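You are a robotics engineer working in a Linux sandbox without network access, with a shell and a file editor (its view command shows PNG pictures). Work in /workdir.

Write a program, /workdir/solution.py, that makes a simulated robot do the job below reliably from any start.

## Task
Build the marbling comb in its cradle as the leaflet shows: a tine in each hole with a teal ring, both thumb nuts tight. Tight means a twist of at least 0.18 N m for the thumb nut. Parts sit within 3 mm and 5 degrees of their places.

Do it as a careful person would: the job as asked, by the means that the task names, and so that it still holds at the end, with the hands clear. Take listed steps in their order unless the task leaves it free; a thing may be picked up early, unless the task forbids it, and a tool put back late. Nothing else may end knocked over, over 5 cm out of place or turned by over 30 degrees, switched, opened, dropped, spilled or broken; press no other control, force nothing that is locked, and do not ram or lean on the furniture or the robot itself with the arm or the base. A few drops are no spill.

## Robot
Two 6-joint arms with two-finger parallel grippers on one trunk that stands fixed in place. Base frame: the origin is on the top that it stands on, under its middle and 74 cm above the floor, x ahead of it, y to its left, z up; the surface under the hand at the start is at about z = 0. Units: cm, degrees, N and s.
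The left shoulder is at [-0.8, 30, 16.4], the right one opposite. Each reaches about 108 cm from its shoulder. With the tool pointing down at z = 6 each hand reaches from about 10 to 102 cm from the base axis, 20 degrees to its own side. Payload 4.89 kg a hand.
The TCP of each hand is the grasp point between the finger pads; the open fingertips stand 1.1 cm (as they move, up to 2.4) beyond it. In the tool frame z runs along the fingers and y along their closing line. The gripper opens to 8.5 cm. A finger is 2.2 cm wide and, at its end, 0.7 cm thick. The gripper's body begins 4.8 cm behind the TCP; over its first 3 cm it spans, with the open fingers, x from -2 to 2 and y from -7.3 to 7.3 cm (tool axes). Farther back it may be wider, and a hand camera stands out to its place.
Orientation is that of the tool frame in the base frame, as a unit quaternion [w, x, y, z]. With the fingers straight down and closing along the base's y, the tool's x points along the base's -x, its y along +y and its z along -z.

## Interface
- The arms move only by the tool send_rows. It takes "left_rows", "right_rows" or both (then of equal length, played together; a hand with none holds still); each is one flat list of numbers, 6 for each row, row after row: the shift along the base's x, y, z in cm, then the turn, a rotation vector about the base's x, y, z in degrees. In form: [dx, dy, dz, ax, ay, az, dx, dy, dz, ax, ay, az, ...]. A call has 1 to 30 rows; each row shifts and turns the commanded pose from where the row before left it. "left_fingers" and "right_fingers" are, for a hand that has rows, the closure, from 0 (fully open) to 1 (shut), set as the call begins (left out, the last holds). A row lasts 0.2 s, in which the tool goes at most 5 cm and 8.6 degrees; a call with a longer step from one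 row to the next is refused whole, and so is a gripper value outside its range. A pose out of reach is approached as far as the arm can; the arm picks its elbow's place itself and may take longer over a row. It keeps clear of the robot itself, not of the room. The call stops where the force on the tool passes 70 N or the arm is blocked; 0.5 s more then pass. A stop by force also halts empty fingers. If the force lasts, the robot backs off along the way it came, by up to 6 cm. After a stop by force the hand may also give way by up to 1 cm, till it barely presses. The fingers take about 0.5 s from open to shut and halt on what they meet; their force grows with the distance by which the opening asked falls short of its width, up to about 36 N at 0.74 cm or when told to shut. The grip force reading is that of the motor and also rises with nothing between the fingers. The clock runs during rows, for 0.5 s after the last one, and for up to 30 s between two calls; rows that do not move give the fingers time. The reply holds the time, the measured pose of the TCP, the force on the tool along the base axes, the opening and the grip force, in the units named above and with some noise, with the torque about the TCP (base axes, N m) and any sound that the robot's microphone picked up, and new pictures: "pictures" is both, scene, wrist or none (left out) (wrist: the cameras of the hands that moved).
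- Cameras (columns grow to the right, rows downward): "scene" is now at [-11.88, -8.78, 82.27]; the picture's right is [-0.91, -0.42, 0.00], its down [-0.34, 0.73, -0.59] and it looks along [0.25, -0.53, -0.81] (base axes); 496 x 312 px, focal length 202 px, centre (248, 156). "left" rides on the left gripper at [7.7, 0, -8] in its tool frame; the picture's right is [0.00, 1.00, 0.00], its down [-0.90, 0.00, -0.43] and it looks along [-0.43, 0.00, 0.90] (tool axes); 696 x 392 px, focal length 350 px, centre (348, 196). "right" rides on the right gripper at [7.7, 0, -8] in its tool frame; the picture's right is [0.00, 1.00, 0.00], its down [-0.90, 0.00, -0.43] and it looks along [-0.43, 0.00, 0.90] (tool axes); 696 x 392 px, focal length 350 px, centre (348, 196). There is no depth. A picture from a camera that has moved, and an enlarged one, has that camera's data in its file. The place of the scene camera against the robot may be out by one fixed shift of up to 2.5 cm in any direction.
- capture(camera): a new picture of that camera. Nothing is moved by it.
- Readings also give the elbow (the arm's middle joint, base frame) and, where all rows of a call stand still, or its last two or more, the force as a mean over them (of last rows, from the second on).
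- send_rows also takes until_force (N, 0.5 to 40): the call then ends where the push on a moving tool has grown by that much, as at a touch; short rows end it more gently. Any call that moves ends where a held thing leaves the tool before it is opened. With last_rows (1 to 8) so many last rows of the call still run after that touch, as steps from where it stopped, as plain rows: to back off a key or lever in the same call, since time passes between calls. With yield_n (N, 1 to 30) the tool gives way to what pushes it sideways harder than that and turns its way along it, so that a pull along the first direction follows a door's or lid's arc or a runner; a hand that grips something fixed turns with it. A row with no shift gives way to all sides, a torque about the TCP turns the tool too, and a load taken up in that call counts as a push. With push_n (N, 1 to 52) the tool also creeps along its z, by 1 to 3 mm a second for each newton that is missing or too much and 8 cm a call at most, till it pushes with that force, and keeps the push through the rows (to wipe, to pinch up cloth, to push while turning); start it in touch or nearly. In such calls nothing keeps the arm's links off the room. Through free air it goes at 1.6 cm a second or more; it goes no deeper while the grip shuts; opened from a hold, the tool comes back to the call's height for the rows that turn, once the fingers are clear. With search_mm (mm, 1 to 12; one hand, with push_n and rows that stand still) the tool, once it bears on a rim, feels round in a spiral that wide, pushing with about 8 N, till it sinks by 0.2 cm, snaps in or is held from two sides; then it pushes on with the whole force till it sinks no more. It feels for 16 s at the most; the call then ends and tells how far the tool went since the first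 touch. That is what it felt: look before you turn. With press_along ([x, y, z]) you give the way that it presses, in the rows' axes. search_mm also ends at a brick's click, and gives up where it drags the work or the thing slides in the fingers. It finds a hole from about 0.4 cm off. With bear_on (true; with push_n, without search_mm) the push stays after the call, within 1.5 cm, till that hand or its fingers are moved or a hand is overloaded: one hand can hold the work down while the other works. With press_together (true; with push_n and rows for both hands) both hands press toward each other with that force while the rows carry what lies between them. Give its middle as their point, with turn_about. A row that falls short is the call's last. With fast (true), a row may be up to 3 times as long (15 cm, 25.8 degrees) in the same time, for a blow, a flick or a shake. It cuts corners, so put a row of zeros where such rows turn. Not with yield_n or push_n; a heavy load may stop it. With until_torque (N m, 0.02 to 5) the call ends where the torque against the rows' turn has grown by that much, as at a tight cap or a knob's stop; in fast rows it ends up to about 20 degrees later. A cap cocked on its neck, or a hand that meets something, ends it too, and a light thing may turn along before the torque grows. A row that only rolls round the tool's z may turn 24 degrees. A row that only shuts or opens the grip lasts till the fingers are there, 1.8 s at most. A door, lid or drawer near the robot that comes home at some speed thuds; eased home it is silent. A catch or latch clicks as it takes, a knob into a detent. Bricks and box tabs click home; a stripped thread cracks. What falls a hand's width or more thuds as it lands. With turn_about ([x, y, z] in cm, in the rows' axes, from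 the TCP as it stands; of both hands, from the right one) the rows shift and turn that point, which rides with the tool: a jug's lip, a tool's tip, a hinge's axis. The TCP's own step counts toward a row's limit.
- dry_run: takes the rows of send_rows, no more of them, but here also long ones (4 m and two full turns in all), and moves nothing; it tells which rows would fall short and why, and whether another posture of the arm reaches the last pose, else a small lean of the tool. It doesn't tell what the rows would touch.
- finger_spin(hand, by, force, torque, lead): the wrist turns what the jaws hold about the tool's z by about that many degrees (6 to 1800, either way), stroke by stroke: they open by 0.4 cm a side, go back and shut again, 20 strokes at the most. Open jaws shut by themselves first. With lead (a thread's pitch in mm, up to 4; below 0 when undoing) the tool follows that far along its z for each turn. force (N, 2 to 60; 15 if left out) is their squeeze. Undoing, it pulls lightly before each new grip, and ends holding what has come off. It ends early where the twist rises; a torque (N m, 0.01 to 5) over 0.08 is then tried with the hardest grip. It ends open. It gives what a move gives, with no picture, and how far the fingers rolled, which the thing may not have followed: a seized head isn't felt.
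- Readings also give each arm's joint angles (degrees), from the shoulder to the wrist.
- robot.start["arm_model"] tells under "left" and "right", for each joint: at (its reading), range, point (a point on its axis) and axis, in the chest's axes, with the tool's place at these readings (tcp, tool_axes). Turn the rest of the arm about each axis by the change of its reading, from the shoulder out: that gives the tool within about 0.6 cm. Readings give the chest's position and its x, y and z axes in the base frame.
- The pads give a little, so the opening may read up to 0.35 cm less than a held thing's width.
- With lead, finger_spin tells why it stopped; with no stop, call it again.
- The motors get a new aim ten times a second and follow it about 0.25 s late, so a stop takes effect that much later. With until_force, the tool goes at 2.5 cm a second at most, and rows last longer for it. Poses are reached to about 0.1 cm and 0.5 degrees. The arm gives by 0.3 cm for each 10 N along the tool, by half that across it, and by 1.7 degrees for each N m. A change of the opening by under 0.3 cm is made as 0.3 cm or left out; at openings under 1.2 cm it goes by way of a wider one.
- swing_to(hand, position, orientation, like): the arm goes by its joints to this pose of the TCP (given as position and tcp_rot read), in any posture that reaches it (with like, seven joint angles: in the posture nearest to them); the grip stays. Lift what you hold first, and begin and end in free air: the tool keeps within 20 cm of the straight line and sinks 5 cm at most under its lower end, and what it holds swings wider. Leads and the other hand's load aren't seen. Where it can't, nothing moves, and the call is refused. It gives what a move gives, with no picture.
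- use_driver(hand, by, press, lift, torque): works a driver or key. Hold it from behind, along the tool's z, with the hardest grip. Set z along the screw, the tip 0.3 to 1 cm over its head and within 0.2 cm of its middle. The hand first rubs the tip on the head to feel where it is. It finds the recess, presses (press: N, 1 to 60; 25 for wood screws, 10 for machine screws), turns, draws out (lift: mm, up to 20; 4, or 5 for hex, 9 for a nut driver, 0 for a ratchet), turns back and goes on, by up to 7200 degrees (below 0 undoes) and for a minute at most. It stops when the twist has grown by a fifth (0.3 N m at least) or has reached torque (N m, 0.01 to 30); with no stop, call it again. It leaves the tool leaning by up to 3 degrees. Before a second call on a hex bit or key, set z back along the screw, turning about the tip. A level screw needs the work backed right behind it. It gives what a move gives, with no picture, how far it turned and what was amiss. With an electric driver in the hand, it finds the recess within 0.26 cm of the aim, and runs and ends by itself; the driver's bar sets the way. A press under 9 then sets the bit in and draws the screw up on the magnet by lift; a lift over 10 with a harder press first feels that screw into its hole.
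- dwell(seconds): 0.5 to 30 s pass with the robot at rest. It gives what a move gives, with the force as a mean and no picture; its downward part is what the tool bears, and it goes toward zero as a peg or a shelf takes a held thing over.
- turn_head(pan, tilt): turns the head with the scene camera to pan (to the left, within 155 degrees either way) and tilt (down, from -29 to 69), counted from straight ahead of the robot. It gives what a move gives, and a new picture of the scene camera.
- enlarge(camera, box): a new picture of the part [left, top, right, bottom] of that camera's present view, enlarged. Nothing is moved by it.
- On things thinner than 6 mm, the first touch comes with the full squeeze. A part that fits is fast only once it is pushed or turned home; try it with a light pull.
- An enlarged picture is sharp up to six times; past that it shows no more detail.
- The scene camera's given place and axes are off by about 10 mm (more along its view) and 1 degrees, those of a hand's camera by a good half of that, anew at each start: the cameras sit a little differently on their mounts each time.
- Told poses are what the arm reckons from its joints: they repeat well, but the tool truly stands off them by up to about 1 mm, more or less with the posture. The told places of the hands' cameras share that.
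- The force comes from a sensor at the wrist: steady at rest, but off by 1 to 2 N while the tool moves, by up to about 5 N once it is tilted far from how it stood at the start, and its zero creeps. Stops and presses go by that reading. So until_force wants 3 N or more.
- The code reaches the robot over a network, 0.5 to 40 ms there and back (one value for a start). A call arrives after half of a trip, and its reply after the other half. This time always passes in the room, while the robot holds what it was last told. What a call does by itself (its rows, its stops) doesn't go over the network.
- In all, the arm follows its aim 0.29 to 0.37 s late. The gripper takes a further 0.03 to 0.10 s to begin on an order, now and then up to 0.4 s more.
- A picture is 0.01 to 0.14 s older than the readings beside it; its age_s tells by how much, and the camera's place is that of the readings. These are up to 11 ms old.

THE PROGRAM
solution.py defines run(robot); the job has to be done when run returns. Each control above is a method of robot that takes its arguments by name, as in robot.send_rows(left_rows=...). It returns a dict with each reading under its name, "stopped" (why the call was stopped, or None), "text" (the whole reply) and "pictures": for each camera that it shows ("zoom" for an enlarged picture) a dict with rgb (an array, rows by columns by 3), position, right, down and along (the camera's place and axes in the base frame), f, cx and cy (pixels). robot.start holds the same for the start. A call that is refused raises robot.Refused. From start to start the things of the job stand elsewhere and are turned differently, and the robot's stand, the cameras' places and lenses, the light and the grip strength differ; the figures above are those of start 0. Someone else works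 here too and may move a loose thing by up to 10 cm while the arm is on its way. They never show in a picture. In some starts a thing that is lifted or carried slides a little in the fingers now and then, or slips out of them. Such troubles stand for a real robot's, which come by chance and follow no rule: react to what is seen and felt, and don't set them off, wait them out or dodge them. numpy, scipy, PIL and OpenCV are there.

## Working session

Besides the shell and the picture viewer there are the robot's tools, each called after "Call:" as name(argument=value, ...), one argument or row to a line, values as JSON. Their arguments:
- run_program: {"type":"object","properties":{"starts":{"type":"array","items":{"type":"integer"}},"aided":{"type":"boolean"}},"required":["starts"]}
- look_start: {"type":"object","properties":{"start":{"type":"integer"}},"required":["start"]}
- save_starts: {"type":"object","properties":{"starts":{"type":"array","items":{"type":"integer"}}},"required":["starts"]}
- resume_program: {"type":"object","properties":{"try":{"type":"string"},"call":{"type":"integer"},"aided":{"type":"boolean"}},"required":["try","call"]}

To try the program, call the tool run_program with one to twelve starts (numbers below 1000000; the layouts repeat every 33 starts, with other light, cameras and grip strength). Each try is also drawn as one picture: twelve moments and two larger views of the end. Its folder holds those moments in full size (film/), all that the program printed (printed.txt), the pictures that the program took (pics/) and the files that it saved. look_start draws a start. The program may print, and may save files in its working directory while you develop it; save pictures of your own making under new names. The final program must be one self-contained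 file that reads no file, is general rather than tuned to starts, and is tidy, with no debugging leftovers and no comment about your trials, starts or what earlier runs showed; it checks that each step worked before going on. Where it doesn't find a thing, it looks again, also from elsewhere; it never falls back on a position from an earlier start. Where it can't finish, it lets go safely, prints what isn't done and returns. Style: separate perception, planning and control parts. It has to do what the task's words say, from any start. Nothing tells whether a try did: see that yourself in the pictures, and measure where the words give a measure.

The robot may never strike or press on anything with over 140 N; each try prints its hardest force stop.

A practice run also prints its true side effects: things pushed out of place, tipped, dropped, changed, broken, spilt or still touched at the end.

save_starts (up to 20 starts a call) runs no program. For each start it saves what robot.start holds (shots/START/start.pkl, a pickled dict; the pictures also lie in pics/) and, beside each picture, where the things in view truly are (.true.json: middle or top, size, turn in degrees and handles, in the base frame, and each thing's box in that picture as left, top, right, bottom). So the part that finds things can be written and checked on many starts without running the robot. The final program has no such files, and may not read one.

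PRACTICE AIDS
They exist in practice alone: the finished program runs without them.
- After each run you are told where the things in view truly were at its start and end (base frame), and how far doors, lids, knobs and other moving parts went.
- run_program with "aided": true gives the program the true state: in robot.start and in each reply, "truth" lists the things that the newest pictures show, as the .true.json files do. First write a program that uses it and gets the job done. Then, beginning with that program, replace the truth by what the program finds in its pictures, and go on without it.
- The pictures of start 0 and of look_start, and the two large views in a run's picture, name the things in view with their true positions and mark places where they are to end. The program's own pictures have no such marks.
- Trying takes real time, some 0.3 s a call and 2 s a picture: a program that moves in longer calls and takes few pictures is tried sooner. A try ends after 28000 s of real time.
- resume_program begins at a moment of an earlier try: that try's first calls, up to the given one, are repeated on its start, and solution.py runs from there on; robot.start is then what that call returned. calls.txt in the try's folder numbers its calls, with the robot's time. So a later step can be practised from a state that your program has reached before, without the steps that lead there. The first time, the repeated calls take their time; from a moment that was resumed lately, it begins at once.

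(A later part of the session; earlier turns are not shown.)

```bash
cd /workdir/dev && cat parts/10_geometry.py parts/20_robot.py parts/30_parts.py
```

```text
"""Builds the marbling comb in its cradle: spine, tines, handle bar, thumb nuts.

Sections: geometry, robot model, parts, perception, planning, control, job.
Units are cm, degrees, N and N m.  A pose is a 4 x 4 matrix in the base frame;
most functions also take whole arrays of poses.
"""

from contextlib import contextmanager
from dataclasses import dataclass, field, replace
from functools import cache
from itertools import cycle, islice, product

import cv2
import numpy as np
from scipy.ndimage import gaussian_filter1d, map_coordinates
from scipy.optimize import linear_sum_assignment
from scipy.sparse.csgraph import dijkstra
from scipy.spatial import ConvexHull
from scipy.spatial.transform import Rotation


class Failure(Exception):
    """A step did not work out."""


class Moved(Failure):
    """A thing is no longer where it was seen."""


class Dropped(Failure):
    """The held part has left the fingers."""


# =============================================================================
# Geometry
# =============================================================================

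UP = np.array([0.0, 0.0, 1.0])


def vec(x, y, z):
    return np.stack(np.broadcast_arrays(x, y, z), -1).astype(float)


def dot(a, b):
    return np.einsum("...i,...i->...", a, b)


def norm(a):
    return np.sqrt(dot(a, a))


def unit(a):
    return a / (norm(a)[..., None] + 1e-12)


def frame(axes, origin):
    shape = np.broadcast_shapes(np.shape(axes)[:-2], np.shape(origin)[:-1])
    pose = np.zeros(shape + (4, 4))
    pose[..., :3, :3], pose[..., :3, 3], pose[..., 3, 3] = axes, origin, 1.0
    return pose


def shift(x=0.0, y=0.0, z=0.0):
    return frame(np.eye(3), vec(x, y, z))


def twist(step):
    """The pose for a shift and a rotation vector, six numbers in all."""
    step = np.asarray(step, float)
    turns = Rotation.from_rotvec(step[..., 3:].reshape(-1, 3), degrees=True)
    return frame(turns.as_matrix().reshape(step.shape[:-1] + (3, 3)), step[..., :3])


def turn(x=0.0, y=0.0, z=0.0):
    rotation = vec(x, y, z)
    return twist(np.concatenate([0 * rotation, rotation], -1))


def flat(x, y, yaw=0.0, z=0.0):
    """An upright pose."""
    return shift(x, y, z) @ turn(z=yaw)


def inverse(pose):
    return np.linalg.inv(pose)


def origin(pose):
    return pose[..., :3, 3]


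def yaw_of(pose):
    return np.degrees(np.arctan2(pose[..., 1, 0], pose[..., 0, 0]))


def tilt_of(pose):
    return np.degrees(np.arccos(np.clip(pose[..., 2, 2], -1, 1)))


def carry(pose, points):
    """Points (n x 3) given in a frame, as seen from outside it."""
    return np.asarray(points, float) @ np.swapaxes(pose[..., :3, :3], -1, -2) + pose[..., None, :3, 3]


def step_between(start, end):
    """Shift and rotation vector, in base axes, that lead from one pose to another."""
    axes = end[..., :3, :3] @ np.swapaxes(start[..., :3, :3], -1, -2)
    rotation = Rotation.from_matrix(axes.reshape(-1, 3, 3)).as_rotvec(degrees=True)
    return np.concatenate([origin(end) - origin(start), rotation.reshape(axes.shape[:-1])], -1)


def between(start, end, fractions):
    """Poses on the straight way from start to end."""
    steps = np.asarray(fractions)[:, None] * step_between(start, end)
    return frame(twist(steps)[:, :3, :3] @ start[:3, :3], origin(start) + steps[:, :3])


def grid(*axes):
    """Every combination of the given values, one flat array for each axis."""
    return [a.ravel() for a in np.meshgrid(*axes, indexing="ij")]


def segment_distance(a, b, c, d):
    """Distance between the segments a-b and c-d."""
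    u, v, w = b - a, d - c, a - c
    uu, uv, vv, uw, vw = dot(u, u) + 1e-9, dot(u, v), dot(v, v) + 1e-9, dot(u, w), dot(v, w)
    s = np.clip((uv * vw - vv * uw) / (uu * vv - uv * uv + 1e-9), 0, 1)
    t = np.clip((uv * s + vw) / vv, 0, 1)
    s = np.clip((uv * t - uw) / uu, 0, 1)
    return norm(w + s[..., None] * u - t[..., None] * v)


@dataclass
class Capsules:
    """Rounded rods from a to b (... x k x 3) with k radii."""

    a: np.ndarray
    b: np.ndarray
    radius: np.ndarray

    @classmethod
    def of(cls, rods):
        ends = np.broadcast_arrays(*[np.asarray(end, float) for rod in rods for end in rod[:2]])
        return cls(np.stack(ends[0::2], -2), np.stack(ends[1::2], -2), np.array([rod[2] for rod in rods], float))

    def rods(self):
        return [(self.a[..., k, :], self.b[..., k, :], r) for k, r in enumerate(self.radius)]

    def __add__(self, other):
        return Capsules.of(self.rods() + other.rods())

    def __getitem__(self, index):
        return Capsules(self.a[..., index, :], self.b[..., index, :], self.radius[index])

    def moved(self, pose):
        return Capsules(carry(pose, self.a), carry(pose, self.b), self.radius)

    def gaps(self, other):
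        """For each of these rods, the gap to the nearest of the other ones."""
        distance = segment_distance(self.a[..., :, None, :], self.b[..., :, None, :],
                                    other.a[..., None, :, :], other.b[..., None, :, :])
        return (distance - other.radius).min(-1) - self.radius

    def spheres(self):
        """Centres and radii of balls strung closely along the rods."""
        centres, radii = [], []
        for a, b, radius in self.rods():
            count = int(np.ceil(np.nanmax(norm(b - a), initial=0.0) / max(radius, 0.6))) + 1
            centres.append(a[..., None, :] + np.linspace(0, 1, count)[:, None] * (b - a)[..., None, :])
            radii += [radius] * count
        return np.concatenate(centres, -2), np.array(radii)


@dataclass
class Box:
    """A block with its middle at pose and the given half sizes."""

    pose: np.ndarray
    half: np.ndarray

    @classmethod
    def standing(cls, length, width, bottom, top, x=0.0, y=0.0):
        return cls(shift(x, y, (bottom + top) / 2), np.array([length, width, top - bottom]) / 2)

    def moved(self, pose):
        return Box(pose @ self.pose, self.half)

    def local(self, points):
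        return (points - origin(self.pose)) @ self.pose[:3, :3]

    def distance(self, points):
        over = np.abs(self.local(points)) - self.half
        return norm(np.maximum(over, 0)) + np.minimum(over.max(-1), 0)

    def blocks(self, eye, points):
        """Whether the block lies between the eye and each point."""
        start = self.local(eye)
        way = self.local(points) - start + 1e-9
        near, far = (-self.half - start) / way, (self.half - start) / way
        enter, leave = np.minimum(near, far).max(-1), np.maximum(near, far).min(-1)
        return (enter < leave) & (leave > 0) & (enter < 1)


# =============================================================================
# Robot model
# =============================================================================

SIDES = ("left", "right")
OTHER = {"left": "right", "right": "left"}
FULL_OPENING = 8.5
CAMERA = frame(np.array([[0, -0.902, -0.431], [1, 0, 0], [0, -0.431, 0.902]]), [7.7, 0, -8])
HEAD_COLUMN = Capsules.of([((0, 0, 0), (0, 0, 4.7), 4.5), ((-7, 0, 9), (4, 0, 9), 1.5),
                           ((0, 0, 10), (-14, 0, 70), 1.0), ((-4, 0, 10), (-14.5, 0, 70), 1.5),
                           ((-13, 0, 76), (-13, 0, 84), 10.0)])
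KEEP_OUT = 1.0  # the robot's own control holds its links this far apart, or up to 1.2 more


def finger_reach(opening):
    """How far the fingertips stand beyond the TCP."""
    return float(np.interp(opening, [0, 1.3, 2.5, 4.25, 6.5, 8.5], [2.42, 2.45, 2.39, 2.24, 1.8, 1.12]))


def finger_boxes(opening):
    """The fingers and the links behind them, in the tool frame."""
    tip, side = finger_reach(opening), opening / 2
    return [box for s in (-1, 1) for box in (
        Box.standing(2.2, 0.75, tip - 4.0, tip, y=s * (side + 0.375)),
        Box.standing(2.2, 1.6, tip - 6.0, tip - 1.8, y=s * (side + 0.8)),
        Box.standing(3.9, 5.6, -9.0, tip - 5.0, y=s * (side / 2 + 3.2)))]


def hand_shape(opening):
    """The hand at its true size, in the tool frame: the four fingertip rods first."""
    tip, side = finger_reach(opening), opening / 2
    span = 4.6 + 0.12 * opening
    rods = [((x, s * (side + 0.37), tip - 0.37), (x, s * (side + 0.37), tip - 2.4), 0.42)
            for s in (-1, 1) for x in (-0.73, 0.73)]
    for s in (-1, 1):
        rods += [((0, s * (side + 0.7), tip - 2.8), (0, s * (side + 1.4), tip - 5.2), 1.2),
                 ((0, s * (side + 1.4), tip - 5.8), (0, s * span, -6.5), 1.9)]
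    rods += [((0, -span, -7.5), (0, span, -7.5), 2.0), ((0, 0, -9.6), (0, 0, -14), 5.4),
             ((7.9, -1, -10), (7.9, 1, -10), 2.6)]
    return Capsules.of(rods)


def hand_keep_out(opening):
    """The hand as the robot's own control keeps it clear of the robot."""
    span, side, tip = 4.1 + 0.24 * opening, opening / 2, finger_reach(opening) - 1.6
    return Capsules.of([((0, 0, -14), (0, 0, -9.9), 4.3), ((0, -span, -6.2), (0, span, -6.2), 1.2),
                        ((0, side + 1, -4), (0, side, tip), 0.7), ((0, -side - 1, -4), (0, -side, tip), 0.7),
                        ((7.9, 0, -10.5), (7.9, 0, -10.5), 1.2)])


class Arm:
    """Kinematics and shape of one arm, elbow up and wrist over the hand.

    The left arm mirrors the right one, so both are reckoned as a right arm.
    """

    SHOULDER = np.array([6.0, -42.0, 16.4])
    UPPER, FORE, OFFSET, LINK, HAND = 42.5, 39.2, 13.4, 10.0, 24.2
    LOWEST = np.array([-170.0, -95, 2, -66, -170, -175])
    HIGHEST = np.array([170.0, 112, 164, 273, 170, 175])
    # Links: foot, column, shoulder, its bulge, upper arm, elbow, forearm and three at the wrist.
    SOLID = np.array([9.5, 6.3, 7.3, 7.8, 5.0, 6.9, 3.8, 5.4, 3.9, 4.3])  # radii at which they bump into things
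    VISIBLE = np.array([7.6, 6.0, 6.0, 5.0, 5.0, 6.0, 4.0, 4.2, 4.2, 4.2])
    ROOT, MOVING, WRIST, SHOULDERS, OUTER = slice(0, 5), slice(2, None), slice(7, None), slice(2, 4), slice(4, None)

    def __init__(self, side):
        self.mirror = np.array([1.0, 1.0 if side == "right" else -1.0, 1.0])
        self.foot = self.SHOULDER * self.mirror * [1, 1, 0]

    @staticmethod
    def _axes(heading, pitch):
        """Directions aside from the arm's plane, and forward and down in it."""
        ahead, aside = vec(np.cos(heading), np.sin(heading), 0), vec(-np.sin(heading), np.cos(heading), 0)
        cos, sin = np.cos(pitch)[..., None], np.sin(pitch)[..., None]
        return aside, cos * ahead - sin * UP, -sin * ahead - cos * UP

    def _chain(self, joints):
        q = np.radians(np.moveaxis(np.asarray(joints, float), -1, 0))
        elbow = self.SHOULDER - self.UPPER * self._axes(q[0], q[1])[2]
        wrist = elbow - self.FORE * self._axes(q[0], q[1] + q[2])[2]
        aside, forward, down = self._axes(q[0], q[1] + q[2] - q[3])
        cos5, sin5, cos6, sin6 = (f(a)[..., None] for a in q[4:] for f in (np.cos, np.sin))
        z = sin5 * down + cos5 * aside
        x = sin6 * (sin5 * aside - cos5 * down) - cos6 * forward
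        return elbow, wrist, aside, forward, x, z

    def pose(self, joints):
        _, wrist, aside, forward, x, z = self._chain(joints)
        place = wrist + self.OFFSET * aside + self.LINK * forward + self.HAND * z
        x, z = x * self.mirror, z * self.mirror
        return frame(np.stack([x, np.cross(z, x), z], -1), place * self.mirror)

    def joints(self, pose):
        """The joint angles for a pose of the TCP; not-a-number where it is out of reach."""
        x, z = pose[..., :3, 0] * self.mirror, pose[..., :3, 2] * self.mirror
        reach = origin(pose) * self.mirror - self.HAND * z - self.SHOULDER
        with np.errstate(invalid="ignore", divide="ignore"):
            heading = np.arctan2(reach[..., 1], reach[..., 0]) - np.arcsin(self.OFFSET / norm(reach[..., :2]))
            heading = (heading + np.pi) % (2 * np.pi) - np.pi
            aside, ahead, _ = self._axes(heading, np.zeros_like(heading))
            pitch = np.arctan2(-dot(z, ahead), -z[..., 2])
            _, forward, down = self._axes(heading, pitch)
            q5 = np.arccos(np.clip(dot(z, aside), -1, 1))
            q6 = np.arctan2(dot(x, aside) * np.sin(q5) - dot(x, down) * np.cos(q5), -dot(x, forward))
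            wrist = reach - self.LINK * forward
            out, up = dot(wrist, ahead), wrist[..., 2]
            q3 = np.arccos((out ** 2 + up ** 2 - self.UPPER ** 2 - self.FORE ** 2) / (2 * self.UPPER * self.FORE))
            q2 = np.arctan2(out, up) - np.arctan2(self.FORE * np.sin(q3), self.UPPER + self.FORE * np.cos(q3))
        return np.degrees(np.stack([heading, q2, q3, q2 + q3 - pitch, q5, q6], -1))

    def links(self, joints, radii=SOLID):
        elbow, wrist, aside, forward, _, z = self._chain(joints)
        shoulder, turning = self.SHOULDER, wrist + self.OFFSET * aside
        hand, root, along = turning + self.LINK * forward, shoulder + 13.8 * aside, unit(elbow - shoulder)
        ends = [(shoulder - 16.4 * UP, shoulder - 12.6 * UP), (shoulder - 16 * UP, shoulder + 1.5 * UP),
                (shoulder + 3.8 * aside, shoulder + 15.8 * aside), (root - along, root + 3 * along),
                (root, elbow + 13.8 * aside),
                (elbow + 2.7 * aside, elbow + 16 * aside), (elbow + 0.7 * aside, wrist + 0.7 * aside),
                (wrist - 1.3 * aside, wrist + 12.7 * aside), (turning - forward, hand + forward),
                (hand - 1.8 * z, hand + 8.2 * z)]
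        return Capsules.of([(a * self.mirror, b * self.mirror, r) for (a, b), r in zip(ends, radii)])

    def slack(self, joints):
        """About how many cm the arm stands from its joint stops and singular postures."""
        _, wrist, _, forward, _, _ = self._chain(joints)
        out = dot(wrist + self.LINK * forward - self.SHOULDER, self._axes(np.radians(joints[..., 0]), np.zeros(()))[1])
        stops = np.minimum(joints - self.LOWEST, self.HIGHEST - joints).min(-1)
        return np.min([(stops - 1.5) / 1.5, (joints[..., 2] - 14) / 5, (60 - np.abs(joints[..., 4] - 90)) / 4,
                       (out - 7) / 2], 0)


ARMS = {side: Arm(side) for side in SIDES}


def tool_axes(yaw, lean):
    """Fingers down, the camera facing along yaw; then leant so that the fingers point that way."""
    return turn(z=yaw) @ turn(y=180 - np.asarray(lean, float))


# =============================================================================
# Parts
# =============================================================================

SEAT_HEIGHT, GUIDE_HEIGHT = 4.8, 1.0  # the cradle bears the spine at this height, between guides
SPINE_TOP, BAR_TOP = 1.4, 1.2
STUD_X, STUD_TOP = 10.4, 4.8
SHANK, HEAD, TINE_TOP = 4.8, 5.3, 5.8
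LYING_TILT = 6.5  # of a tine that lies on its tip and its head
HOLDER_FLOOR, HOLDER_TOP = 0.4, 2.8
NUT_TOP = 1.4
NUT_CATCH = 0.6  # how far a nut slips over its stud before the thread begins
BAR_SEAT = SPINE_TOP + TINE_TOP - SHANK  # the bar lies on the tines' heads
NUT_DOWN = BAR_SEAT + BAR_TOP
PITCH, FACE = 0.1, 45.0  # of the thread; from one face of the nut to the next
HOLES = [(x, y) for x in np.arange(-7.5, 8, 3) for y in (-0.9, 0.9)]
HOLDER_HOLES = [(x, 0.0) for x in (-4.0, 0.0, 4.0)]
STUDS = (-STUD_X, STUD_X)


def oblong(length, width, z, x=0.0, y=0.0):
    return vec(x + length / 2 * np.array([1, 1, -1, -1]), y + width / 2 * np.array([1, -1, -1, 1]), z)


def circle(radius, z, x=0.0, y=0.0, count=24):
    angles = np.arange(count) * 2 * np.pi / count
    return vec(x + radius * np.cos(angles), y + radius * np.sin(angles), z)


def dots(xs, ys, z):
    return vec(*grid(xs, ys), z)


def rim(length, width, z, spacing):
    """Points round an oblong."""
    xs, ys = (np.linspace(-size / 2, size / 2, int(size / spacing) + 2) for size in (length, width))
    return np.concatenate([dots(xs[1:-1], ys[[0, -1]], z), dots(xs[[0, -1]], ys, z)])


class Solid:
    """A convex piece or a flat mark whose outline is looked for in pictures.

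    The cue names what sets it off from what lies around it; a telling outline has to show.
    """

    def __init__(self, cue, *layers, telling=True):
        self.cue, self.corners, self.telling = cue, np.concatenate(layers), telling


@dataclass
class Marks:
    """Points of a thing at rest that have a paint (weight over 0), or beside it that have not (below 0)."""

    paint: str
    points: np.ndarray
    weight: float


@dataclass(eq=False)
class Hold:
    """A way to have a part between the pads, reckoned for the part in that pose on the table."""

    width: float
    opening: float
    lowest: float  # height of the fingertips
    offsets: tuple  # along the table's x
    leans: tuple = (0, 12, -12, 22, -22, 32, -32, 42, -42, 52)
    lie: np.ndarray = field(default_factory=shift)
    kind: "Kind" = None

    @property
    def usual(self):
        return self is self.kind.holds[0]


@dataclass(eq=False)
class Kind:
    name: str
    size: float  # half its length
    period: float  # it looks the same after a turn by this much; 0 if it is round
    solids: list
    boxes: list
    marks: list = field(default_factory=list)
    rest: np.ndarray = field(default_factory=shift)  # its pose as it lies on the table
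    chance: float = 0.72  # a picture may bear out so much of its outlines by chance
    holds: tuple = ()  # the usual one, then those for a part that has fallen
    rods: Capsules = None  # its rough shape, if it is loose
    touch: float = 0.0  # a push that tells that it has met something
    tumbles: np.ndarray = field(default_factory=lambda: shift(z=[0.0]))  # how it may be turned after a fall
    halfway: np.ndarray = ()  # poses to leave it in on the table, if one hold cannot turn it the right way up

    def __post_init__(self):
        for hold in self.holds:
            hold.kind = self

    def headings(self, step):
        """The ways that it can be turned as it lies on the table."""
        return np.arange(0, 360 if tilt_of(self.rest) > 1 else self.period or step, step)

    def middle(self, pose):
        return origin(pose @ self.boxes[0].pose)

    def corners(self, pose):
        return carry(pose, np.concatenate([solid.corners for solid in self.solids]))

    def lowest(self, pose):
        return self.corners(pose)[:, 2].min()


def plank_rods(z):
    return [((-11.4, y, z), (11.4, y, z), z + 0.1) for y in (-1.35, 0, 1.35)]


def on_edge(thickness):
    return shift(0, thickness / 2, 2) @ turn(x=90)


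PLANK_DOTS = [0, -3, 3, -6, 6, -9, 9, -11.3, 11.3], [0, -1.2, 1.2]
PLANK_TUMBLES = turn(x=[0, 30, -30, 60, -60, 90, -90, 115, -115, 180])
TIPPED = shift(y=[-2, 2]) @ turn(x=[45, -45]) @ shift(y=[2, -2])  # let go from here, a plank settles the right way up
UPSIDE_DOWN, ON_RIM = shift(z=NUT_TOP) @ turn(y=180), shift(-0.87, 0, 1.3) @ turn(y=90)
LYING = shift(z=0.655) @ turn(y=LYING_TILT - 90) @ turn(z=180) @ shift(z=-HEAD)
STEEP, SLANTING = (0, 20, -20), (0, 22, -22, 35, -35, 44, -44, 54)

SPINE = Kind(
    "spine", 12.0, 180,
    solids=[Solid("warm", oblong(24, 4, 0), oblong(24, 4, SPINE_TOP))]
    + [Solid("dark", circle(0.22, SPINE_TOP, x, y), telling=False) for x, y in HOLES]
    + [Solid("cool", circle(0.74, SPINE_TOP, x, y), telling=False) for x, y in HOLES]
    + [Solid("cool", circle(0.3, SPINE_TOP, x), circle(0.3, STUD_TOP - 0.15, x), circle(0.18, STUD_TOP, x),
             telling=False) for x in STUDS],
    boxes=[Box.standing(24, 4, 0, SPINE_TOP)] + [Box.standing(0.6, 0.6, SPINE_TOP, STUD_TOP, x) for x in STUDS],
    marks=[Marks("wood", dots(*PLANK_DOTS, SPINE_TOP), 1.0), Marks("wood", rim(26.4, 6.4, 0.7, 3), -1.0),
           Marks("teal", vec(*np.transpose(HOLES), SPINE_TOP), 1.0)],
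    holds=(Hold(4.0, 5.6, 0.25, (0, -2.5, 2.5)), Hold(SPINE_TOP, 3.2, 2.3, (0, -2.5, 2.5), STEEP, on_edge(SPINE_TOP))),
    rods=Capsules.of(plank_rods(SPINE_TOP / 2) + [((x, 0, SPINE_TOP), (x, 0, STUD_TOP - 0.3), 0.4) for x in STUDS]),
    touch=12.0, tumbles=PLANK_TUMBLES, halfway=TIPPED)

BAR = Kind(
    "handle bar", 12.0, 180,
    solids=[Solid("warm", oblong(24, 4, 0), oblong(24, 4, BAR_TOP)),
            Solid("any", oblong(10.8, 2.2, BAR_TOP), oblong(10.8, 2.2, 3.3), oblong(10.2, 1.6, 3.6), telling=False)]
    + [Solid("dark", circle(0.36, BAR_TOP, x), telling=False) for x in STUDS],
    boxes=[Box.standing(24, 4, 0, BAR_TOP), Box.standing(10.8, 2.2, BAR_TOP, 3.6)],
    marks=[Marks("walnut", dots(*PLANK_DOTS, BAR_TOP), 1.0), Marks("walnut", rim(26.4, 6.4, 0.6, 3), -1.0)],
    holds=(Hold(2.2, 4.2, BAR_TOP + 0.4, (0, -2.0, 2.0)), Hold(3.6, 5.2, 2.0, (0, -2.0, 2.0), STEEP, on_edge(3.6))),
    rods=Capsules.of(plank_rods(BAR_TOP / 2) + [((-4.4, 0, 2.5), (4.4, 0, 2.5), 1.2)]),
    touch=8.0, tumbles=PLANK_TUMBLES, halfway=TIPPED)

NUT = Kind(
    "thumb nut", 1.3, 0,
    solids=[Solid("warm", circle(1.21, 0.35), circle(1.3, 0.45), circle(1.3, NUT_TOP - 0.1), circle(1.21, NUT_TOP)),
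            Solid("dark", circle(0.34, NUT_TOP)), Solid("dark", circle(0.34, 0)),
            Solid("any", circle(0.65, 0), circle(0.65, 0.2), telling=False)],
    boxes=[Box.standing(2.5, 2.5, 0, NUT_TOP)],
    marks=[Marks("brass", circle(0.8, 1.0, count=8), 1.0), Marks("brass", circle(2.4, 0.7, count=10), -1.0)],
    holds=(Hold(2.6, 3.8, 0.25, (0,)), Hold(2.6, 3.8, 0.22, (0,), SLANTING, UPSIDE_DOWN),
           Hold(2.6, 3.8, 0.4, (0, -0.45, 0.45), SLANTING, ON_RIM)),
    rods=Capsules.of([((0, 0, 0.7), (0, 0, 0.7), 1.4)]), touch=6.0,
    tumbles=np.concatenate([turn(y=[0, 180])] + [turn(z=np.arange(0, 360, 45)) @ turn(y=tilt) for tilt in (45, 90, 135)]),
    halfway=turn(z=np.arange(0, 360, 30)) @ ON_RIM)

TINE = Kind(
    "tine", 2.9, 0,
    solids=[Solid("any", circle(0.6, SHANK), circle(0.6, TINE_TOP - 0.1), circle(0.5, TINE_TOP)),
            Solid("any", circle(0.08, 0), circle(0.2, 0.5), circle(0.2, SHANK)),
            Solid("any", circle(0.51, TINE_TOP), telling=False)],
    boxes=[Box.standing(1.15, 1.15, SHANK, TINE_TOP), Box.standing(0.4, 0.4, 0, SHANK)],
    marks=[Marks("gleam", dots([0, -0.3, 0.4], [0, -0.25, 0.25], 1.2), 0.5),
           Marks("wire", np.linspace((1.0, 0, 0.55), (4.8, 0, 0.15), 9), 0.5),
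           Marks("wire", np.concatenate([dots([1.5, 2.5, 3.5, 4.5], [-0.8, 0.8], 0.2), [(6.0, 0, 0.1), (6.7, 0, 0.1)]]), -0.5),
           Marks("gleam", circle(1.25, 0.6, count=10)[1:], -0.5)],
    rest=LYING,
    holds=(Hold(1.2, 2.4, SHANK - 0.1, (0,)), Hold(1.2, 2.2, 0.25, (0, -0.6, 0.6), STEEP, LYING),
           Hold(0.4, 1.7, 0.19, (2.0, 2.8, 3.5), STEEP, LYING)),
    rods=Capsules.of([((0, 0, 0.3), (0, 0, HEAD), 0.4)]), touch=4.0)

HOLDER = Kind(
    "tine holder", 5.8, 180,
    solids=[Solid("warm", oblong(11.6, 5.4, 0), oblong(11.6, 5.4, HOLDER_TOP))],
    boxes=[Box.standing(11.6, 5.4, 0, HOLDER_TOP)],
    marks=[Marks("wood", dots([-2, 2, -5, 5], [0, -1.9, 1.9], HOLDER_TOP), 1.0),
           Marks("wood", rim(14.6, 8.4, 1.4, 2.5), -1.0)],
    rods=Capsules.of([((-4.4, y, 1.4), (4.4, y, 1.4), 1.4) for y in (-1.3, 1.3)]))

GUIDES = [guide for s in (-1, 1) for guide in (
    (0.8, 5.8, s * 12.45, 0), (2.8, 0.8, s * 10.6, -2.45), (2.8, 0.8, s * 10.6, 2.45))]
CRADLE = Kind(
    "cradle", 14.5, 180,
    solids=[Solid("dark", oblong(28.95, 8, 0), oblong(28.95, 8, 0.95))]
    + [Solid("cool", oblong(length, width, SEAT_HEIGHT, x, y), oblong(length, width, SEAT_HEIGHT + 0.55, x, y),
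             oblong(length - 0.5, width - 0.5, SEAT_HEIGHT + GUIDE_HEIGHT, x, y)) for length, width, x, y in GUIDES]
    + [Solid("light", circle(0.36, 1.0, x, y), telling=False) for x in (-13.72, 13.72) for y in (-3, 3)],
    boxes=[Box.standing(29, 8, 0, 1.0)] + [Box.standing(3.6, 5.8, 1.0, SEAT_HEIGHT, x) for x in (-11.05, 11.05)]
    + [Box.standing(length, width, SEAT_HEIGHT, SEAT_HEIGHT + GUIDE_HEIGHT, x, y) for length, width, x, y in GUIDES],
    marks=[Marks("slate", dots([0, -4, 4, -8, 8, -13, 13], [0, -3, 3], 1.0), 1.0),
           Marks("slate", rim(32, 11, 0.4, 4), -1.0),
           Marks("blue", np.concatenate([dots([-12.45, 12.45], [-2, 0, 2], 5.4),
                                         dots([-11.2, -10, 10, 11.2], [-2.45, 2.45], 5.4)]), 1.0)])


def on_board(*points):
    """Points of the leaflet's page, from the middle of its foot."""
    return carry(BOARD, vec(*np.transpose(points), 0))


BOARD = shift(y=-9.9) @ turn(x=60)
LEAFLET = Kind(
    "leaflet", 21.0, 360,
    solids=[Solid("paper", on_board((-21, 0.7), (21, 0.7), (21, 30.7), (-21, 30.7)), telling=False),
            Solid("dark", on_board((5.8, 5.1), (19.6, 5.1), (19.6, 8.9), (5.8, 8.9))),
            Solid("dark", on_board((-9.4, 7), (2.8, 4), (4.3, 6.3), (3, 8.9), (-0.1, 10.2), (-4.8, 11.1), (-8, 10.6))),
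            Solid("dark", on_board((-19.6, 20.6), (-11.5, 18.7), (-10.6, 20.3), (-11.4, 21.4), (-19, 22.8)),
                  telling=False)],
    boxes=[Box.standing(42, 30.7, -4, 0, y=15.35).moved(BOARD), Box.standing(42, 10.6, 0, 15, y=4.4)],
    marks=[Marks("ink", on_board((10, 7), (15, 7), (6.8, 7), (18.6, 7), (12.5, 5.9), (12.5, 8.1), (-7.5, 7.4), (-4, 6.7),
                                 (1.5, 5.4), (-2.5, 9.5), (-18.3, 21.2), (-15, 20.4), (-12, 20)), 1.0),
           Marks("ink", on_board((8, 3), (13, 3), (18, 3), (8, 11), (13, 11), (18, 11), (-7, 4), (-2, 3), (2, 12),
                                 (-5, 13), (-11, 8), (-17, 17), (-12, 16.5), (-14, 24), (3, 16), (12, 16)), -1.0)],
    chance=0.6)


@dataclass(eq=False)
class Thing:
    """Something on the table; it moves along with the thing that it sits in."""

    kind: Kind
    local: np.ndarray
    base: "Thing" = None

    @property
    def pose(self):
        return self.local if self.base is None else self.base.pose @ self.local

    def put(self, pose):
        self.local = pose if self.base is None else inverse(self.base.pose) @ pose

    def boxes(self):
        return [box.moved(self.pose) for box in self.kind.boxes]

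    def middle(self):
        return self.kind.middle(self.pose)


@dataclass
class Seat:
    """A place for a part: in a base or, without one, on the table."""

    base: Thing
    local: np.ndarray
    depth: float = 0.0  # how far the part sinks into it
    falls: tuple = (0.0,)  # the last of that way, which it may go by itself where the fingers have no room

    @property
    def pose(self):
        return self.local if self.base is None else self.base.pose @ self.local


def holder_seats(holder):
    return [Seat(holder, shift(x, y, HOLDER_FLOOR), HOLDER_TOP - HOLDER_FLOOR, (0.15, 0.45))
            for x, y in HOLDER_HOLES]


def spine_seat(cradle):
    return Seat(cradle, shift(z=SEAT_HEIGHT), GUIDE_HEIGHT)


def tine_seats(spine, holes):
    return [Seat(spine, shift(x, y, SPINE_TOP - SHANK), SHANK, (0.45, 0.95, 1.35)) for x, y in holes]


def bar_seat(spine):
    return Seat(spine, shift(z=BAR_SEAT), STUD_TOP - BAR_SEAT)


def nut_seats(spine):
    return [Seat(spine, shift(x, 0, STUD_TOP - NUT_CATCH), NUT_CATCH) for x in STUDS]


class World:
    """What is known to stand on the table."""

    def __init__(self):
        self.things = []
        self.lost = {}  # things that are not where they were, and near which point they were last
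        self.bare = np.zeros((0, 3))  # points, 1 cm apart, at which nothing unknown stands

    def all(self, kind):
        return [thing for thing in self.things if thing.kind is kind]

    def boxes(self, but=()):
        return [box for thing in self.things if thing not in but for box in thing.boxes()]

    def lose(self, thing, near):
        self.things = [other for other in self.things if other is not thing]
        self.lost[thing] = near

    def place(self, thing, base, local):
        thing.base, thing.local = base, local
        self.lost.pop(thing, None)
        if thing not in self.things:
            self.things.append(thing)

    @contextmanager
    def supposing(self, without=(), added=()):
        things = self.things
        self.things = [thing for thing in things if thing not in without] + list(added)
        try:
            yield
        finally:
            self.things = things

    def supposing_built(self, parts):
        """The world with these parts in the place of those of their kinds."""
        return self.supposing([thing for part in parts for thing in self.all(part.kind)], parts)

    def occupant(self, seat):
        return next((thing for thing in self.things if thing.base is seat.base
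                     and norm(origin(thing.local) - origin(seat.local)) < 1.0), None)
```

```bash
cd /workdir/dev && cat parts/40_perception.py parts/45_stock.py
```

```text
# =============================================================================
# Perception
# =============================================================================

# Paints as log(red / green) and log(blue / green) against the grey of the table, and their spreads.
PAINTS = {"wood": (0.24, -0.46, 0.14, 0.2), "walnut": (0.38, -0.22, 0.16, 0.14), "brass": (0.22, -1.0, 0.24, 0.34),
          "teal": (-0.8, -0.03, 0.4, 0.2), "blue": (-0.55, 0.36, 0.28, 0.18), "grey": (0.0, 0.0, 0.13, 0.17),
          "steel": (0.0, 0.0, 0.2, 0.25)}
LEAST_STEP = {"warm": 0.16, "cool": 0.16, "dark": 0.16, "light": 0.14, "paper": 0.08, "any": 0.08}
SIGHT = 90.0  # things are looked for up to this far from the camera
ON_TABLE = np.array([3.0, 3.0, 1e-3, 1e-3, 1e-3, 30.0])  # how far a fit may move a thing, for each freedom
UNCALIBRATED = np.array([3.0, 3.0, 0.7, 1.0, 1.0, 30.0])
ANY_WAY = np.array([1.0, 1.0, 1.0, 5.0, 5.0, 5.0])
NEARLY_KNOWN = np.array([0.2, 0.2, 0.15, 0.4, 0.4, 0.5])
AS_GRIPPED = np.array([0.12, 0.1, 0.015, 1.2, 1.2, 0.6])
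SLID = np.array([0.5, 0.1, 0.3, 1.2, 6.0, 0.6])
PADS = (0, 0, 1.7)  # where the pads bear on a part, in the tool frame
MOUNT_ERROR = np.array([0.5, 0.5, 0.5, 0.6, 0.6, 0.6])
WANTED = {LEAFLET: 1, CRADLE: 1, SPINE: 1, HOLDER: 2, BAR: 1, NUT: 2}
LEAST_WORTH = 0.09


class View:
    """One picture, with the place of its camera and the pieces of the robot that stand before it."""

    def __init__(self, side, picture, mount, fingers, links, whole=None):
        axes = Rotation.from_matrix(np.stack([picture[key] for key in ("right", "down", "along")], 1))
        self.told = frame(axes.as_matrix(), np.array(picture["position"], float))
        self.focal, self.centre = picture["f"], np.array([picture["cx"], picture["cy"]]) - 0.5
        self.side, self.mount, self.fingers, self.links = side, mount, fingers, links
        self.colours = cv2.GaussianBlur(picture["rgb"].astype(np.float32), (0, 0), 0.7)
        logs = np.log(self.colours + 10)
        self.size = np.array(logs.shape[1::-1])
        light, tint = logs.mean(-1), logs[..., ::2] - logs[..., 1:2]
        if whole is None:
            grey = (norm(tint) < 0.2) & (light > np.quantile(light, 0.3))
            self.table = (np.median(light[grey]), np.median(tint[grey], 0)) if grey.any() else (light.mean(), 0)
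        else:
            self.table = whole.table
        self.light, self.tint = light - self.table[0], tint - self.table[1]

    @property
    def pose(self):
        return self.told @ twist(self.mount)

    def project(self, points, mount=None):
        camera = self.pose if mount is None else self.told @ twist(mount)
        local = (points - origin(camera)) @ camera[:3, :3]
        return local[..., :2] / np.maximum(local[..., 2:], 0.1) * self.focal + self.centre

    def ground(self, pixels, z):
        """The points at height z that these pixels look at."""
        rays = vec(*np.moveaxis((pixels - self.centre) / self.focal, -1, 0), 1) @ self.pose[:3, :3].T
        return origin(self.pose) + rays * ((z - self.pose[2, 3]) / np.minimum(rays[..., 2], -1e-3))[..., None]

    def scale(self, points):
        """Pixels for each cm at these points."""
        return self.focal / np.maximum((points - origin(self.pose)) @ self.pose[:3, 2], 1)

    def sees(self, points, boxes=()):
        eye, pixels = origin(self.pose), self.project(points)
        seen = ((pixels > 3) & (pixels < self.size - 4)).all(-1)
        seen[seen] = ~hidden(eye, points[seen], self.fingers + list(boxes), self.links)
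        return seen

    def sample(self, image, pixels):
        flat_pixels = pixels.reshape(-1, 2)
        x, y = (np.clip(flat_pixels[:, k], 0, self.size[k] - 1) for k in (0, 1))
        return map_coordinates(image, [y, x], order=1).reshape(pixels.shape[:-1])

    def stands_out(self, operation, width):
        """How much lighter, or darker, than their surroundings the spots and lines under that width are."""
        size = int(width * self.focal / self.pose[2, 3] / 2) * 2 + 1
        return cv2.morphologyEx(self.light, operation, cv2.getStructuringElement(cv2.MORPH_ELLIPSE, (size, size)))

    def paint(self, name):
        """For each pixel, how like that paint it is, from 0 to 1."""
        if name == "slate":
            return self.paint("grey") * np.clip((-0.25 - self.light) / 0.25, 0, 1)
        if name == "gleam":
            lighter = np.minimum(self.stands_out(cv2.MORPH_TOPHAT, 2.0), self.light + 0.1)
            return self.paint("steel") * np.clip(lighter / 0.14 - 0.3, 0, 1)
        if name == "wire":
            thin = self.stands_out(cv2.MORPH_TOPHAT, 0.7) + self.stands_out(cv2.MORPH_BLACKHAT, 0.7)
            return self.paint("steel") * np.clip(thin / 0.14 - 0.4, 0, 1)
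        if name == "ink":
            return np.clip((-0.25 - self.light) / 0.3, 0, 1)
        red, blue, red_spread, blue_spread = PAINTS[name]
        off = ((self.tint[..., 0] - red) / red_spread) ** 2 + ((self.tint[..., 1] - blue) / blue_spread) ** 2
        return np.exp(-0.25 * off ** 2)

    def cue(self, name):
        """Pictures in which a solid with that cue is higher than its surroundings."""
        warmth = self.tint[..., 0] - self.tint[..., 1]
        return {"warm": [warmth], "cool": [-warmth], "dark": [-self.light], "light": [self.light],
                "paper": [self.light + warmth], "any": [self.light, 0.7 * warmth]}[name]


def hidden(eye, points, boxes, links):
    """Whether a box or a link of the robot lies between the eye and each point."""
    near = points + 0.2 * unit(eye - points)
    behind = (segment_distance(eye[..., None, :], near[..., None, :], links.a, links.b) < links.radius).any(-1)
    for box in boxes:
        behind |= box.blocks(eye, near)
    return behind


@dataclass
class Trace:
    """Points on the outlines of a thing, and where a picture shows an edge for them."""

    view: View
    points: np.ndarray
    normals: np.ndarray
    pixels: np.ndarray
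    found: np.ndarray
    telling: np.ndarray
    in_view: float

    def misfit(self, pose, mount=None):
        return dot(self.view.project(carry(pose, self.points), mount) - self.pixels, self.normals)

    def agrees(self, pose):
        allowed = np.maximum(1.3, 0.06 * self.view.scale(carry(pose, self.points)))
        return self.found & (np.abs(self.misfit(pose)) < allowed)

    def shown(self, pose):
        """The share of the telling outlines in view that the picture bears out; ends count as much as sides."""
        agrees = self.agrees(pose)
        lengthwise = unit(np.diff(self.view.project(carry(pose, [(0, 0, 0), (1, 0, 0)])), axis=0))
        ends = np.abs(dot(self.normals, lengthwise)) > 0.7
        groups = [agrees[self.telling & these] for these in (ends, ~ends)]
        weights = [min(len(group), 8) for group in groups]
        return sum(group.mean() * w for group, w in zip(groups, weights) if w) / max(sum(weights), 1)


def outline(view, solid, pose):
    """Points along a solid's outline, in its own frame, with the outward direction in the picture."""
    pixels = view.project(carry(pose, solid.corners))
    hull = cv2.convexHull(pixels.astype(np.float32), returnPoints=False).ravel()
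    ends = np.roll(hull, -1)
    sides = pixels[ends] - pixels[hull]
    way = np.concatenate([[0], np.cumsum(norm(sides))])
    count = int(np.clip(way[-1] / 5, 8, 160))
    along = (np.arange(count) + 0.5) / count * way[-1]
    side = np.clip(np.searchsorted(way, along) - 1, 0, len(hull) - 1)
    part = ((along - way[side]) / (norm(sides)[side] + 1e-9))[:, None]
    points = solid.corners[hull[side]] * (1 - part) + solid.corners[ends[side]] * part
    normals = unit(sides[side][:, ::-1] * [1, -1])
    return points, normals * np.sign(dot(normals, pixels[hull[side]] - pixels[hull].mean(0)))[:, None]


def find_edges(view, cue, pixels, normals, reach):
    """For each pixel the clearest edge of that cue along its normal, within reach pixels."""
    offsets = np.arange(-np.ceil(reach) - 4, np.ceil(reach) + 4.1, 0.5)
    lines = pixels[:, None] + offsets[:, None] * normals[:, None]
    lines = lines + np.array([-1.5, 0, 1.5])[:, None, None, None] * (normals[:, ::-1] * [1, -1])[:, None]

    def falls(images):
        return np.stack([-8 * gaussian_filter1d(view.sample(image, lines).mean(0), 1.6, order=1, mode="nearest")
                         for image in images], -1)

    def best_peak(curves, around, width):
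        near = (offsets[1:-1] - around) / width
        peaks = (curves[:, 1:-1] >= curves[:, :-2]) & (curves[:, 1:-1] > curves[:, 2:]) & (np.abs(near) <= 1)
        liking = peaks * np.clip(curves[:, 1:-1], 0, None) * np.exp(-near ** 2)
        best = liking.argmax(1) + 1
        before, at, after = (curves[np.arange(len(best)), best + k] for k in (-1, 0, 1))
        exact = offsets[best] + 0.25 * (before - after) / np.minimum(before - 2 * at + after, -1e-6)
        return exact, at * (liking.max(1) > 0)

    steps = falls(view.cue(cue))
    rough, step = best_peak(norm(steps) if cue == "any" else steps[..., 0], 0, reach)
    exact, contrast = best_peak(norm(falls(np.moveaxis(view.colours, -1, 0))), rough[:, None], 2.5)
    found = step > LEAST_STEP[cue]
    return pixels + (found * np.where(contrast > 0, exact, rough))[:, None] * normals, found


def trace(view, kind, pose, error, boxes=(), solids=None):
    """Looks for a thing's outlines within error cm of where the pose puts them."""
    solids = [solid for solid in solids or kind.solids
              if solid.telling or np.ptp(solid.corners, axis=0).max() > 1.6 * error]
    outlines = [outline(view, solid, pose) for solid in solids]
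    points, normals = (np.concatenate(column) for column in zip(*outlines))
    owner = np.repeat(np.arange(len(solids)), [len(line[0]) for line in outlines])
    cues, telling = (np.array([getattr(solid, key) for solid in solids])[owner] for key in ("cue", "telling"))
    places = carry(pose, points)
    own = [Box(pose @ box.pose, box.half * (1 if kind.period else [0.85, 0.85, 1]) - 0.1) for box in kind.boxes]
    seen = view.sees(places, own + list(boxes))
    reach = max(2.5, error * np.median(view.scale(places)))
    pixels, found = view.project(places), np.zeros(len(points), bool)
    for cue in set(cues[seen]):
        these = seen & (cues == cue)
        pixels[these], found[these] = find_edges(view, cue, pixels[these], normals[these], reach)
    in_view = seen[telling].mean() if telling.any() else seen.mean()
    return Trace(view, points[seen], normals[seen], pixels[seen], found[seen], telling[seen], in_view)


@dataclass
class Fit:
    kind: Kind
    pose: np.ndarray
    shown: float  # share of the outlines in view that the pictures bear out
    in_view: float
    traces: list

    @property
    def worth(self):
        """How much this fit speaks for the thing being there."""
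        return (self.shown - self.kind.chance) * self.in_view ** 2 if self.in_view > 0.4 else 0.0


def fit(views, kind, guess, error, freedom=ON_TABLE, boxes=(), pivot=None, solids=None):
    """Moves a thing's pose till its outlines lie on the pictures' edges.

    The freedoms are those of the pivot, a frame in the thing's own; if none is given, a level one at its middle.
    """
    pivot = inverse(guess) @ shift(*kind.middle(guess)) if pivot is None else pivot
    if not kind.period and abs((guess @ pivot)[:3, 2] @ guess[:3, 2]) > 0.99:
        freedom = freedom * [1, 1, 1, 1, 1, 1e-3]

    def posed(x):
        return guess @ pivot @ twist(x * freedom) @ inverse(pivot)

    x = np.zeros(6)
    for reach in np.geomspace(error, min(error, 0.12), 5):
        traces = [trace(view, kind, posed(x), reach, boxes, solids) for view in views]
        noise = [max(0.5, 0.25 * reach * view.scale(origin(guess))) for view in views]

        def misfits(x):
            pose = posed(x)
            return np.concatenate([t.misfit(pose)[t.found] / n for t, n in zip(traces, noise)])

        x = robust_solve(misfits, x)[0]
    pose = posed(x)
    traces = [trace(view, kind, pose, min(error, 0.12), boxes, solids) for view in views]
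    weights = [t.telling.sum() + 1e-6 for t in traces]
    shown = np.average([t.shown(pose) for t in traces], weights=weights)
    return Fit(kind, pose, shown, max(t.in_view for t in traces), traces)


def robust_solve(misfits, x):
    """Least squares that discounts outliers; each unknown is expected within 1 of 0. Also gives the covariance."""
    for _ in range(4):
        now = misfits(x)
        slopes = np.stack([(misfits(x + 1e-4 * axis) - now) / 1e-4 for axis in np.eye(len(x))], 1)
        weighted = slopes.T / (1 + (now / 2) ** 2) ** 2 / 4
        spread = np.linalg.inv(weighted @ slopes + np.eye(len(x)))
        x = x - spread @ (weighted @ now + x)
    return x, spread


class Painting:
    """Where a picture has the paints of a kind of thing that lies at about that height."""

    def __init__(self, view, kind, boxes, z=0.0):
        self.view, self.kind, self.z, self.anchor = view, kind, z, kind.marks[0].points[0]
        self.step = 0.15 if kind is TINE else min(1.0, kind.size / 3)
        columns, rows = (np.arange(2, size, 4) for size in view.size)
        self.pixels = np.stack(grid(columns, rows), -1).astype(float)
        places = view.ground(self.pixels, z + self.anchor[2] + 0.5)
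        seen = view.sees(places, boxes) & (norm(places - origin(view.pose)) < SIGHT)
        seen = cv2.resize(seen.reshape(len(columns), -1).T.astype(np.uint8), tuple(view.size.tolist()),
                          interpolation=cv2.INTER_NEAREST) > 0
        seen[[0, -1]] = seen[:, [0, -1]] = False
        blur = 0.25 * self.step * view.focal / view.pose[2, 3]
        paints = {name: np.where(seen, cv2.GaussianBlur(view.paint(name), (0, 0), blur), np.nan)
                  for name in {marks.paint for marks in kind.marks}}
        self.images = [paints[marks.paint] for marks in kind.marks]

    def shares(self, frames):
        """How much each set of marks has its paint, if the thing lies on each of these frames."""
        for image, marks in zip(self.images, self.kind.marks):
            at = np.clip(self.view.project(carry(frames, marks.points)) + 0.5, 0, self.view.size - 1).astype(int)
            values, least = image[at[..., 1], at[..., 0]], 0.75 * len(marks.points) if marks.weight > 0 else 1
            yield np.nansum(values, -1) / np.maximum(np.isfinite(values).sum(-1), least)

    def scores(self, frames):
        return sum(marks.weight * share for marks, share in zip(self.kind.marks, self.shares(frames)))

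    def proposals(self, count=4, wanted=lambda seeds: slice(None)):
        """Rough poses of the thing at rest, each with its score."""
        kind, step, z = self.kind, self.step, self.z + self.anchor[2]
        painted = self.pixels[self.images[0][tuple(self.pixels.T[::-1].astype(int))] > 0.3]
        seeds = vec(*(np.unique(np.round(self.view.ground(painted, z)[:, :2] / step), axis=0) * step).T, z)
        seeds = seeds[wanted(seeds)]
        turned = turn(z=kind.headings(3.0 if kind is TINE else np.clip(70 / kind.size, 5, 10))) @ shift(*-self.anchor)
        scores, poses = np.array([self.scores(frame(way[:3, :3], seeds + origin(way))) for way in turned]), []
        while len(poses) < count and scores.max(initial=0) > 0.4:
            way, seed = np.unravel_index(scores.argmax(), scores.shape)
            poses.append((shift(*seeds[seed]) @ turned[way] @ kind.rest, scores[way, seed]))
            scores[:, norm(seeds - seeds[seed]) < np.clip(kind.size / 2, 2.5, 6)] = 0
        return poses


def match_paints(paintings, guess, spread):
    """The pose near the guess that best suits the paints in all the pictures; spread is as for a fit's freedom."""
    kind, chance = paintings[0].kind, np.random.default_rng(0)
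    pivot = shift(*kind.middle(guess))
    steps = chance.normal(size=(3000, 6)) * spread
    for _ in range(6):
        frames = pivot @ twist(steps) @ inverse(pivot) @ guess @ inverse(kind.rest)
        best = steps[np.argsort(-sum(painting.scores(frames) for painting in paintings))[:20]]
        steps = best[chance.integers(len(best), size=600)] + chance.normal(size=(600, 6)) * 0.5 * best.std(0)
    return pivot @ twist(np.median(best, 0)) @ inverse(pivot) @ guess

def spot(view, kind, freedom=ON_TABLE):
    """Fits of the things of that kind that a picture shows standing on the table."""
    error = np.clip(kind.size / 5, 0.6, 1.2 + kind.size / 30)
    fits = [fit([view], kind, guess, error, freedom) for guess, _ in Painting(view, kind, ()).proposals()]
    return sorted([f for f in fits if f.worth > 0], key=lambda f: -f.worth)


def same_place(kind, one, other, distance):
    turned = (yaw_of(one) - yaw_of(other) + kind.period / 2) % kind.period - kind.period / 2 if kind.period else 0
    axis = [(0, 0, 0), kind.middle(np.eye(4))]
    return norm(carry(one, axis) - carry(other, axis)).max() < distance and abs(turned) < 4 * distance


def in_conflict(kind, pose, view, things):
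    """Whether what a picture shows at that pose lies in one of the things, or is drawn on the leaflet."""
    middle = kind.middle(pose)
    return any(box.distance(middle) < 0.3 or (thing.kind is LEAFLET and box.blocks(origin(view.pose), middle))
               for thing in things for box in thing.boxes())


class Stock:
    """Gathers what a number of pictures show into one list of things, and finds the cameras' mounts from them."""

    def __init__(self):
        self.views, self.sightings, self.evidence = [], {kind: [] for kind in WANTED}, {}

    def add(self, view):
        self.views.append(view)
        for kind, sightings in self.sightings.items():
            sightings += spot(view, kind, UNCALIBRATED)

    def is_new(self, sighting):
        """Whether it shows none of the things so far; close to its like, that takes a picture that shows both."""
        kind, view = sighting.kind, sighting.traces[0].view
        return not in_conflict(kind, sighting.pose, view, self.evidence) and all(
            any(f is not sighting and f.traces[0].view is view for f in fits) for thing, fits in self.evidence.items()
            if thing.kind is kind and same_place(kind, thing.pose, sighting.pose, 6))

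    def things(self):
        """For each kind as many things as are wanted, the best attested ones."""
        self.evidence = {}
        for kind, count in WANTED.items():
            for _ in range(count):
                free = [f for f in self.sightings[kind] if self.is_new(f)]
                groups = [[f] + [g for g in free if g is not f and same_place(kind, f.pose, g.pose, 2.8)]
                          for f in sorted(free, key=lambda f: -f.worth)]
                best = max(groups, key=lambda group: sum(f.worth for f in group), default=[])
                if sum(f.worth for f in best) > LEAST_WORTH:
                    pose = best[0].pose
                    self.evidence[Thing(kind, flat(*origin(pose)[:2], yaw_of(pose) * (kind.period > 0)))] = best
        return list(self.evidence)

    def hints(self):
        """Points of things that are still wanted and that some picture hints at."""
        lacking = [kind for kind, count in WANTED.items() if sum(t.kind is kind for t in self.evidence) < count]
        hints = [(f.worth, carry(f.pose, kind.marks[0].points)) for kind in lacking for f in self.sightings[kind]
                 if self.is_new(f)]
        return [points for _, points in sorted(hints, key=lambda hint: -hint[0])]

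    def bare_table(self):
        """Points among the job's things, 1 cm apart, at which the pictures show nothing else."""
        boxes = [thing.boxes()[0] for thing in self.evidence if thing.kind is not LEAFLET]
        corners = np.concatenate([carry(box.pose, oblong(*2 * box.half[:2], 0))[:, :2] for box in boxes])
        cells = dots(*(np.arange(np.floor(axis.min()) - 3, axis.max() + 4) for axis in corners.T), 0)
        sides = ConvexHull(corners).equations
        cells = cells[(cells[:, :2] @ sides[:, :2].T + sides[:, 2]).max(1) < 3]
        bare = np.min([box.distance(cells) for box in boxes], 0) < 1.5
        for view in self.views:
            table = view.paint("grey") * (np.abs(view.light) < 0.35)
            bare |= view.sees(cells) & (view.sample(table, view.project(cells)) > 0.5)
        return cells[bare]

    def calibrate(self, mounts):
        """Adjusts the mounts and the things till all sightings agree; gives each hand's remaining doubt in cm."""
        things = [thing for thing in self.evidence if thing.kind is not LEAFLET]
        starts = [thing.pose for thing in things]
        seen = [(k, f.traces[0], SIDES.index(f.traces[0].view.side), turn(z=180 * np.round(
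            (yaw_of(f.pose) - yaw_of(thing.pose)) / 180) if thing.kind.period else yaw_of(f.pose)))
                for k, thing in enumerate(things) for f in self.evidence[thing]]

        def unpack(x):
            moves = x[12:].reshape(-1, 3) * ON_TABLE[[0, 1, 5]] * [[1, 1, t.kind.period > 0] for t in things]
            return x[:12].reshape(2, 6) * MOUNT_ERROR, starts @ flat(*moves.T)

        x = np.zeros(12 + 3 * len(things))
        for noise in (8.0, 2.5, 0.7):
            def misfits(x):
                offsets, poses = unpack(x)
                return np.concatenate([t.misfit(poses[k] @ turned, offsets[side])[t.found] / noise
                                       for k, t, side, turned in seen])

            x, spread = robust_solve(misfits, x)
        offsets, poses = unpack(x)
        for side, offset in zip(SIDES, offsets):
            mounts[side][:] = offset
        for thing, pose in zip(things, poses):
            thing.put(pose)
        return dict(zip(SIDES, norm((np.sqrt(np.diag(spread))[:12].reshape(2, 6) * MOUNT_ERROR)[:, :3])))
```

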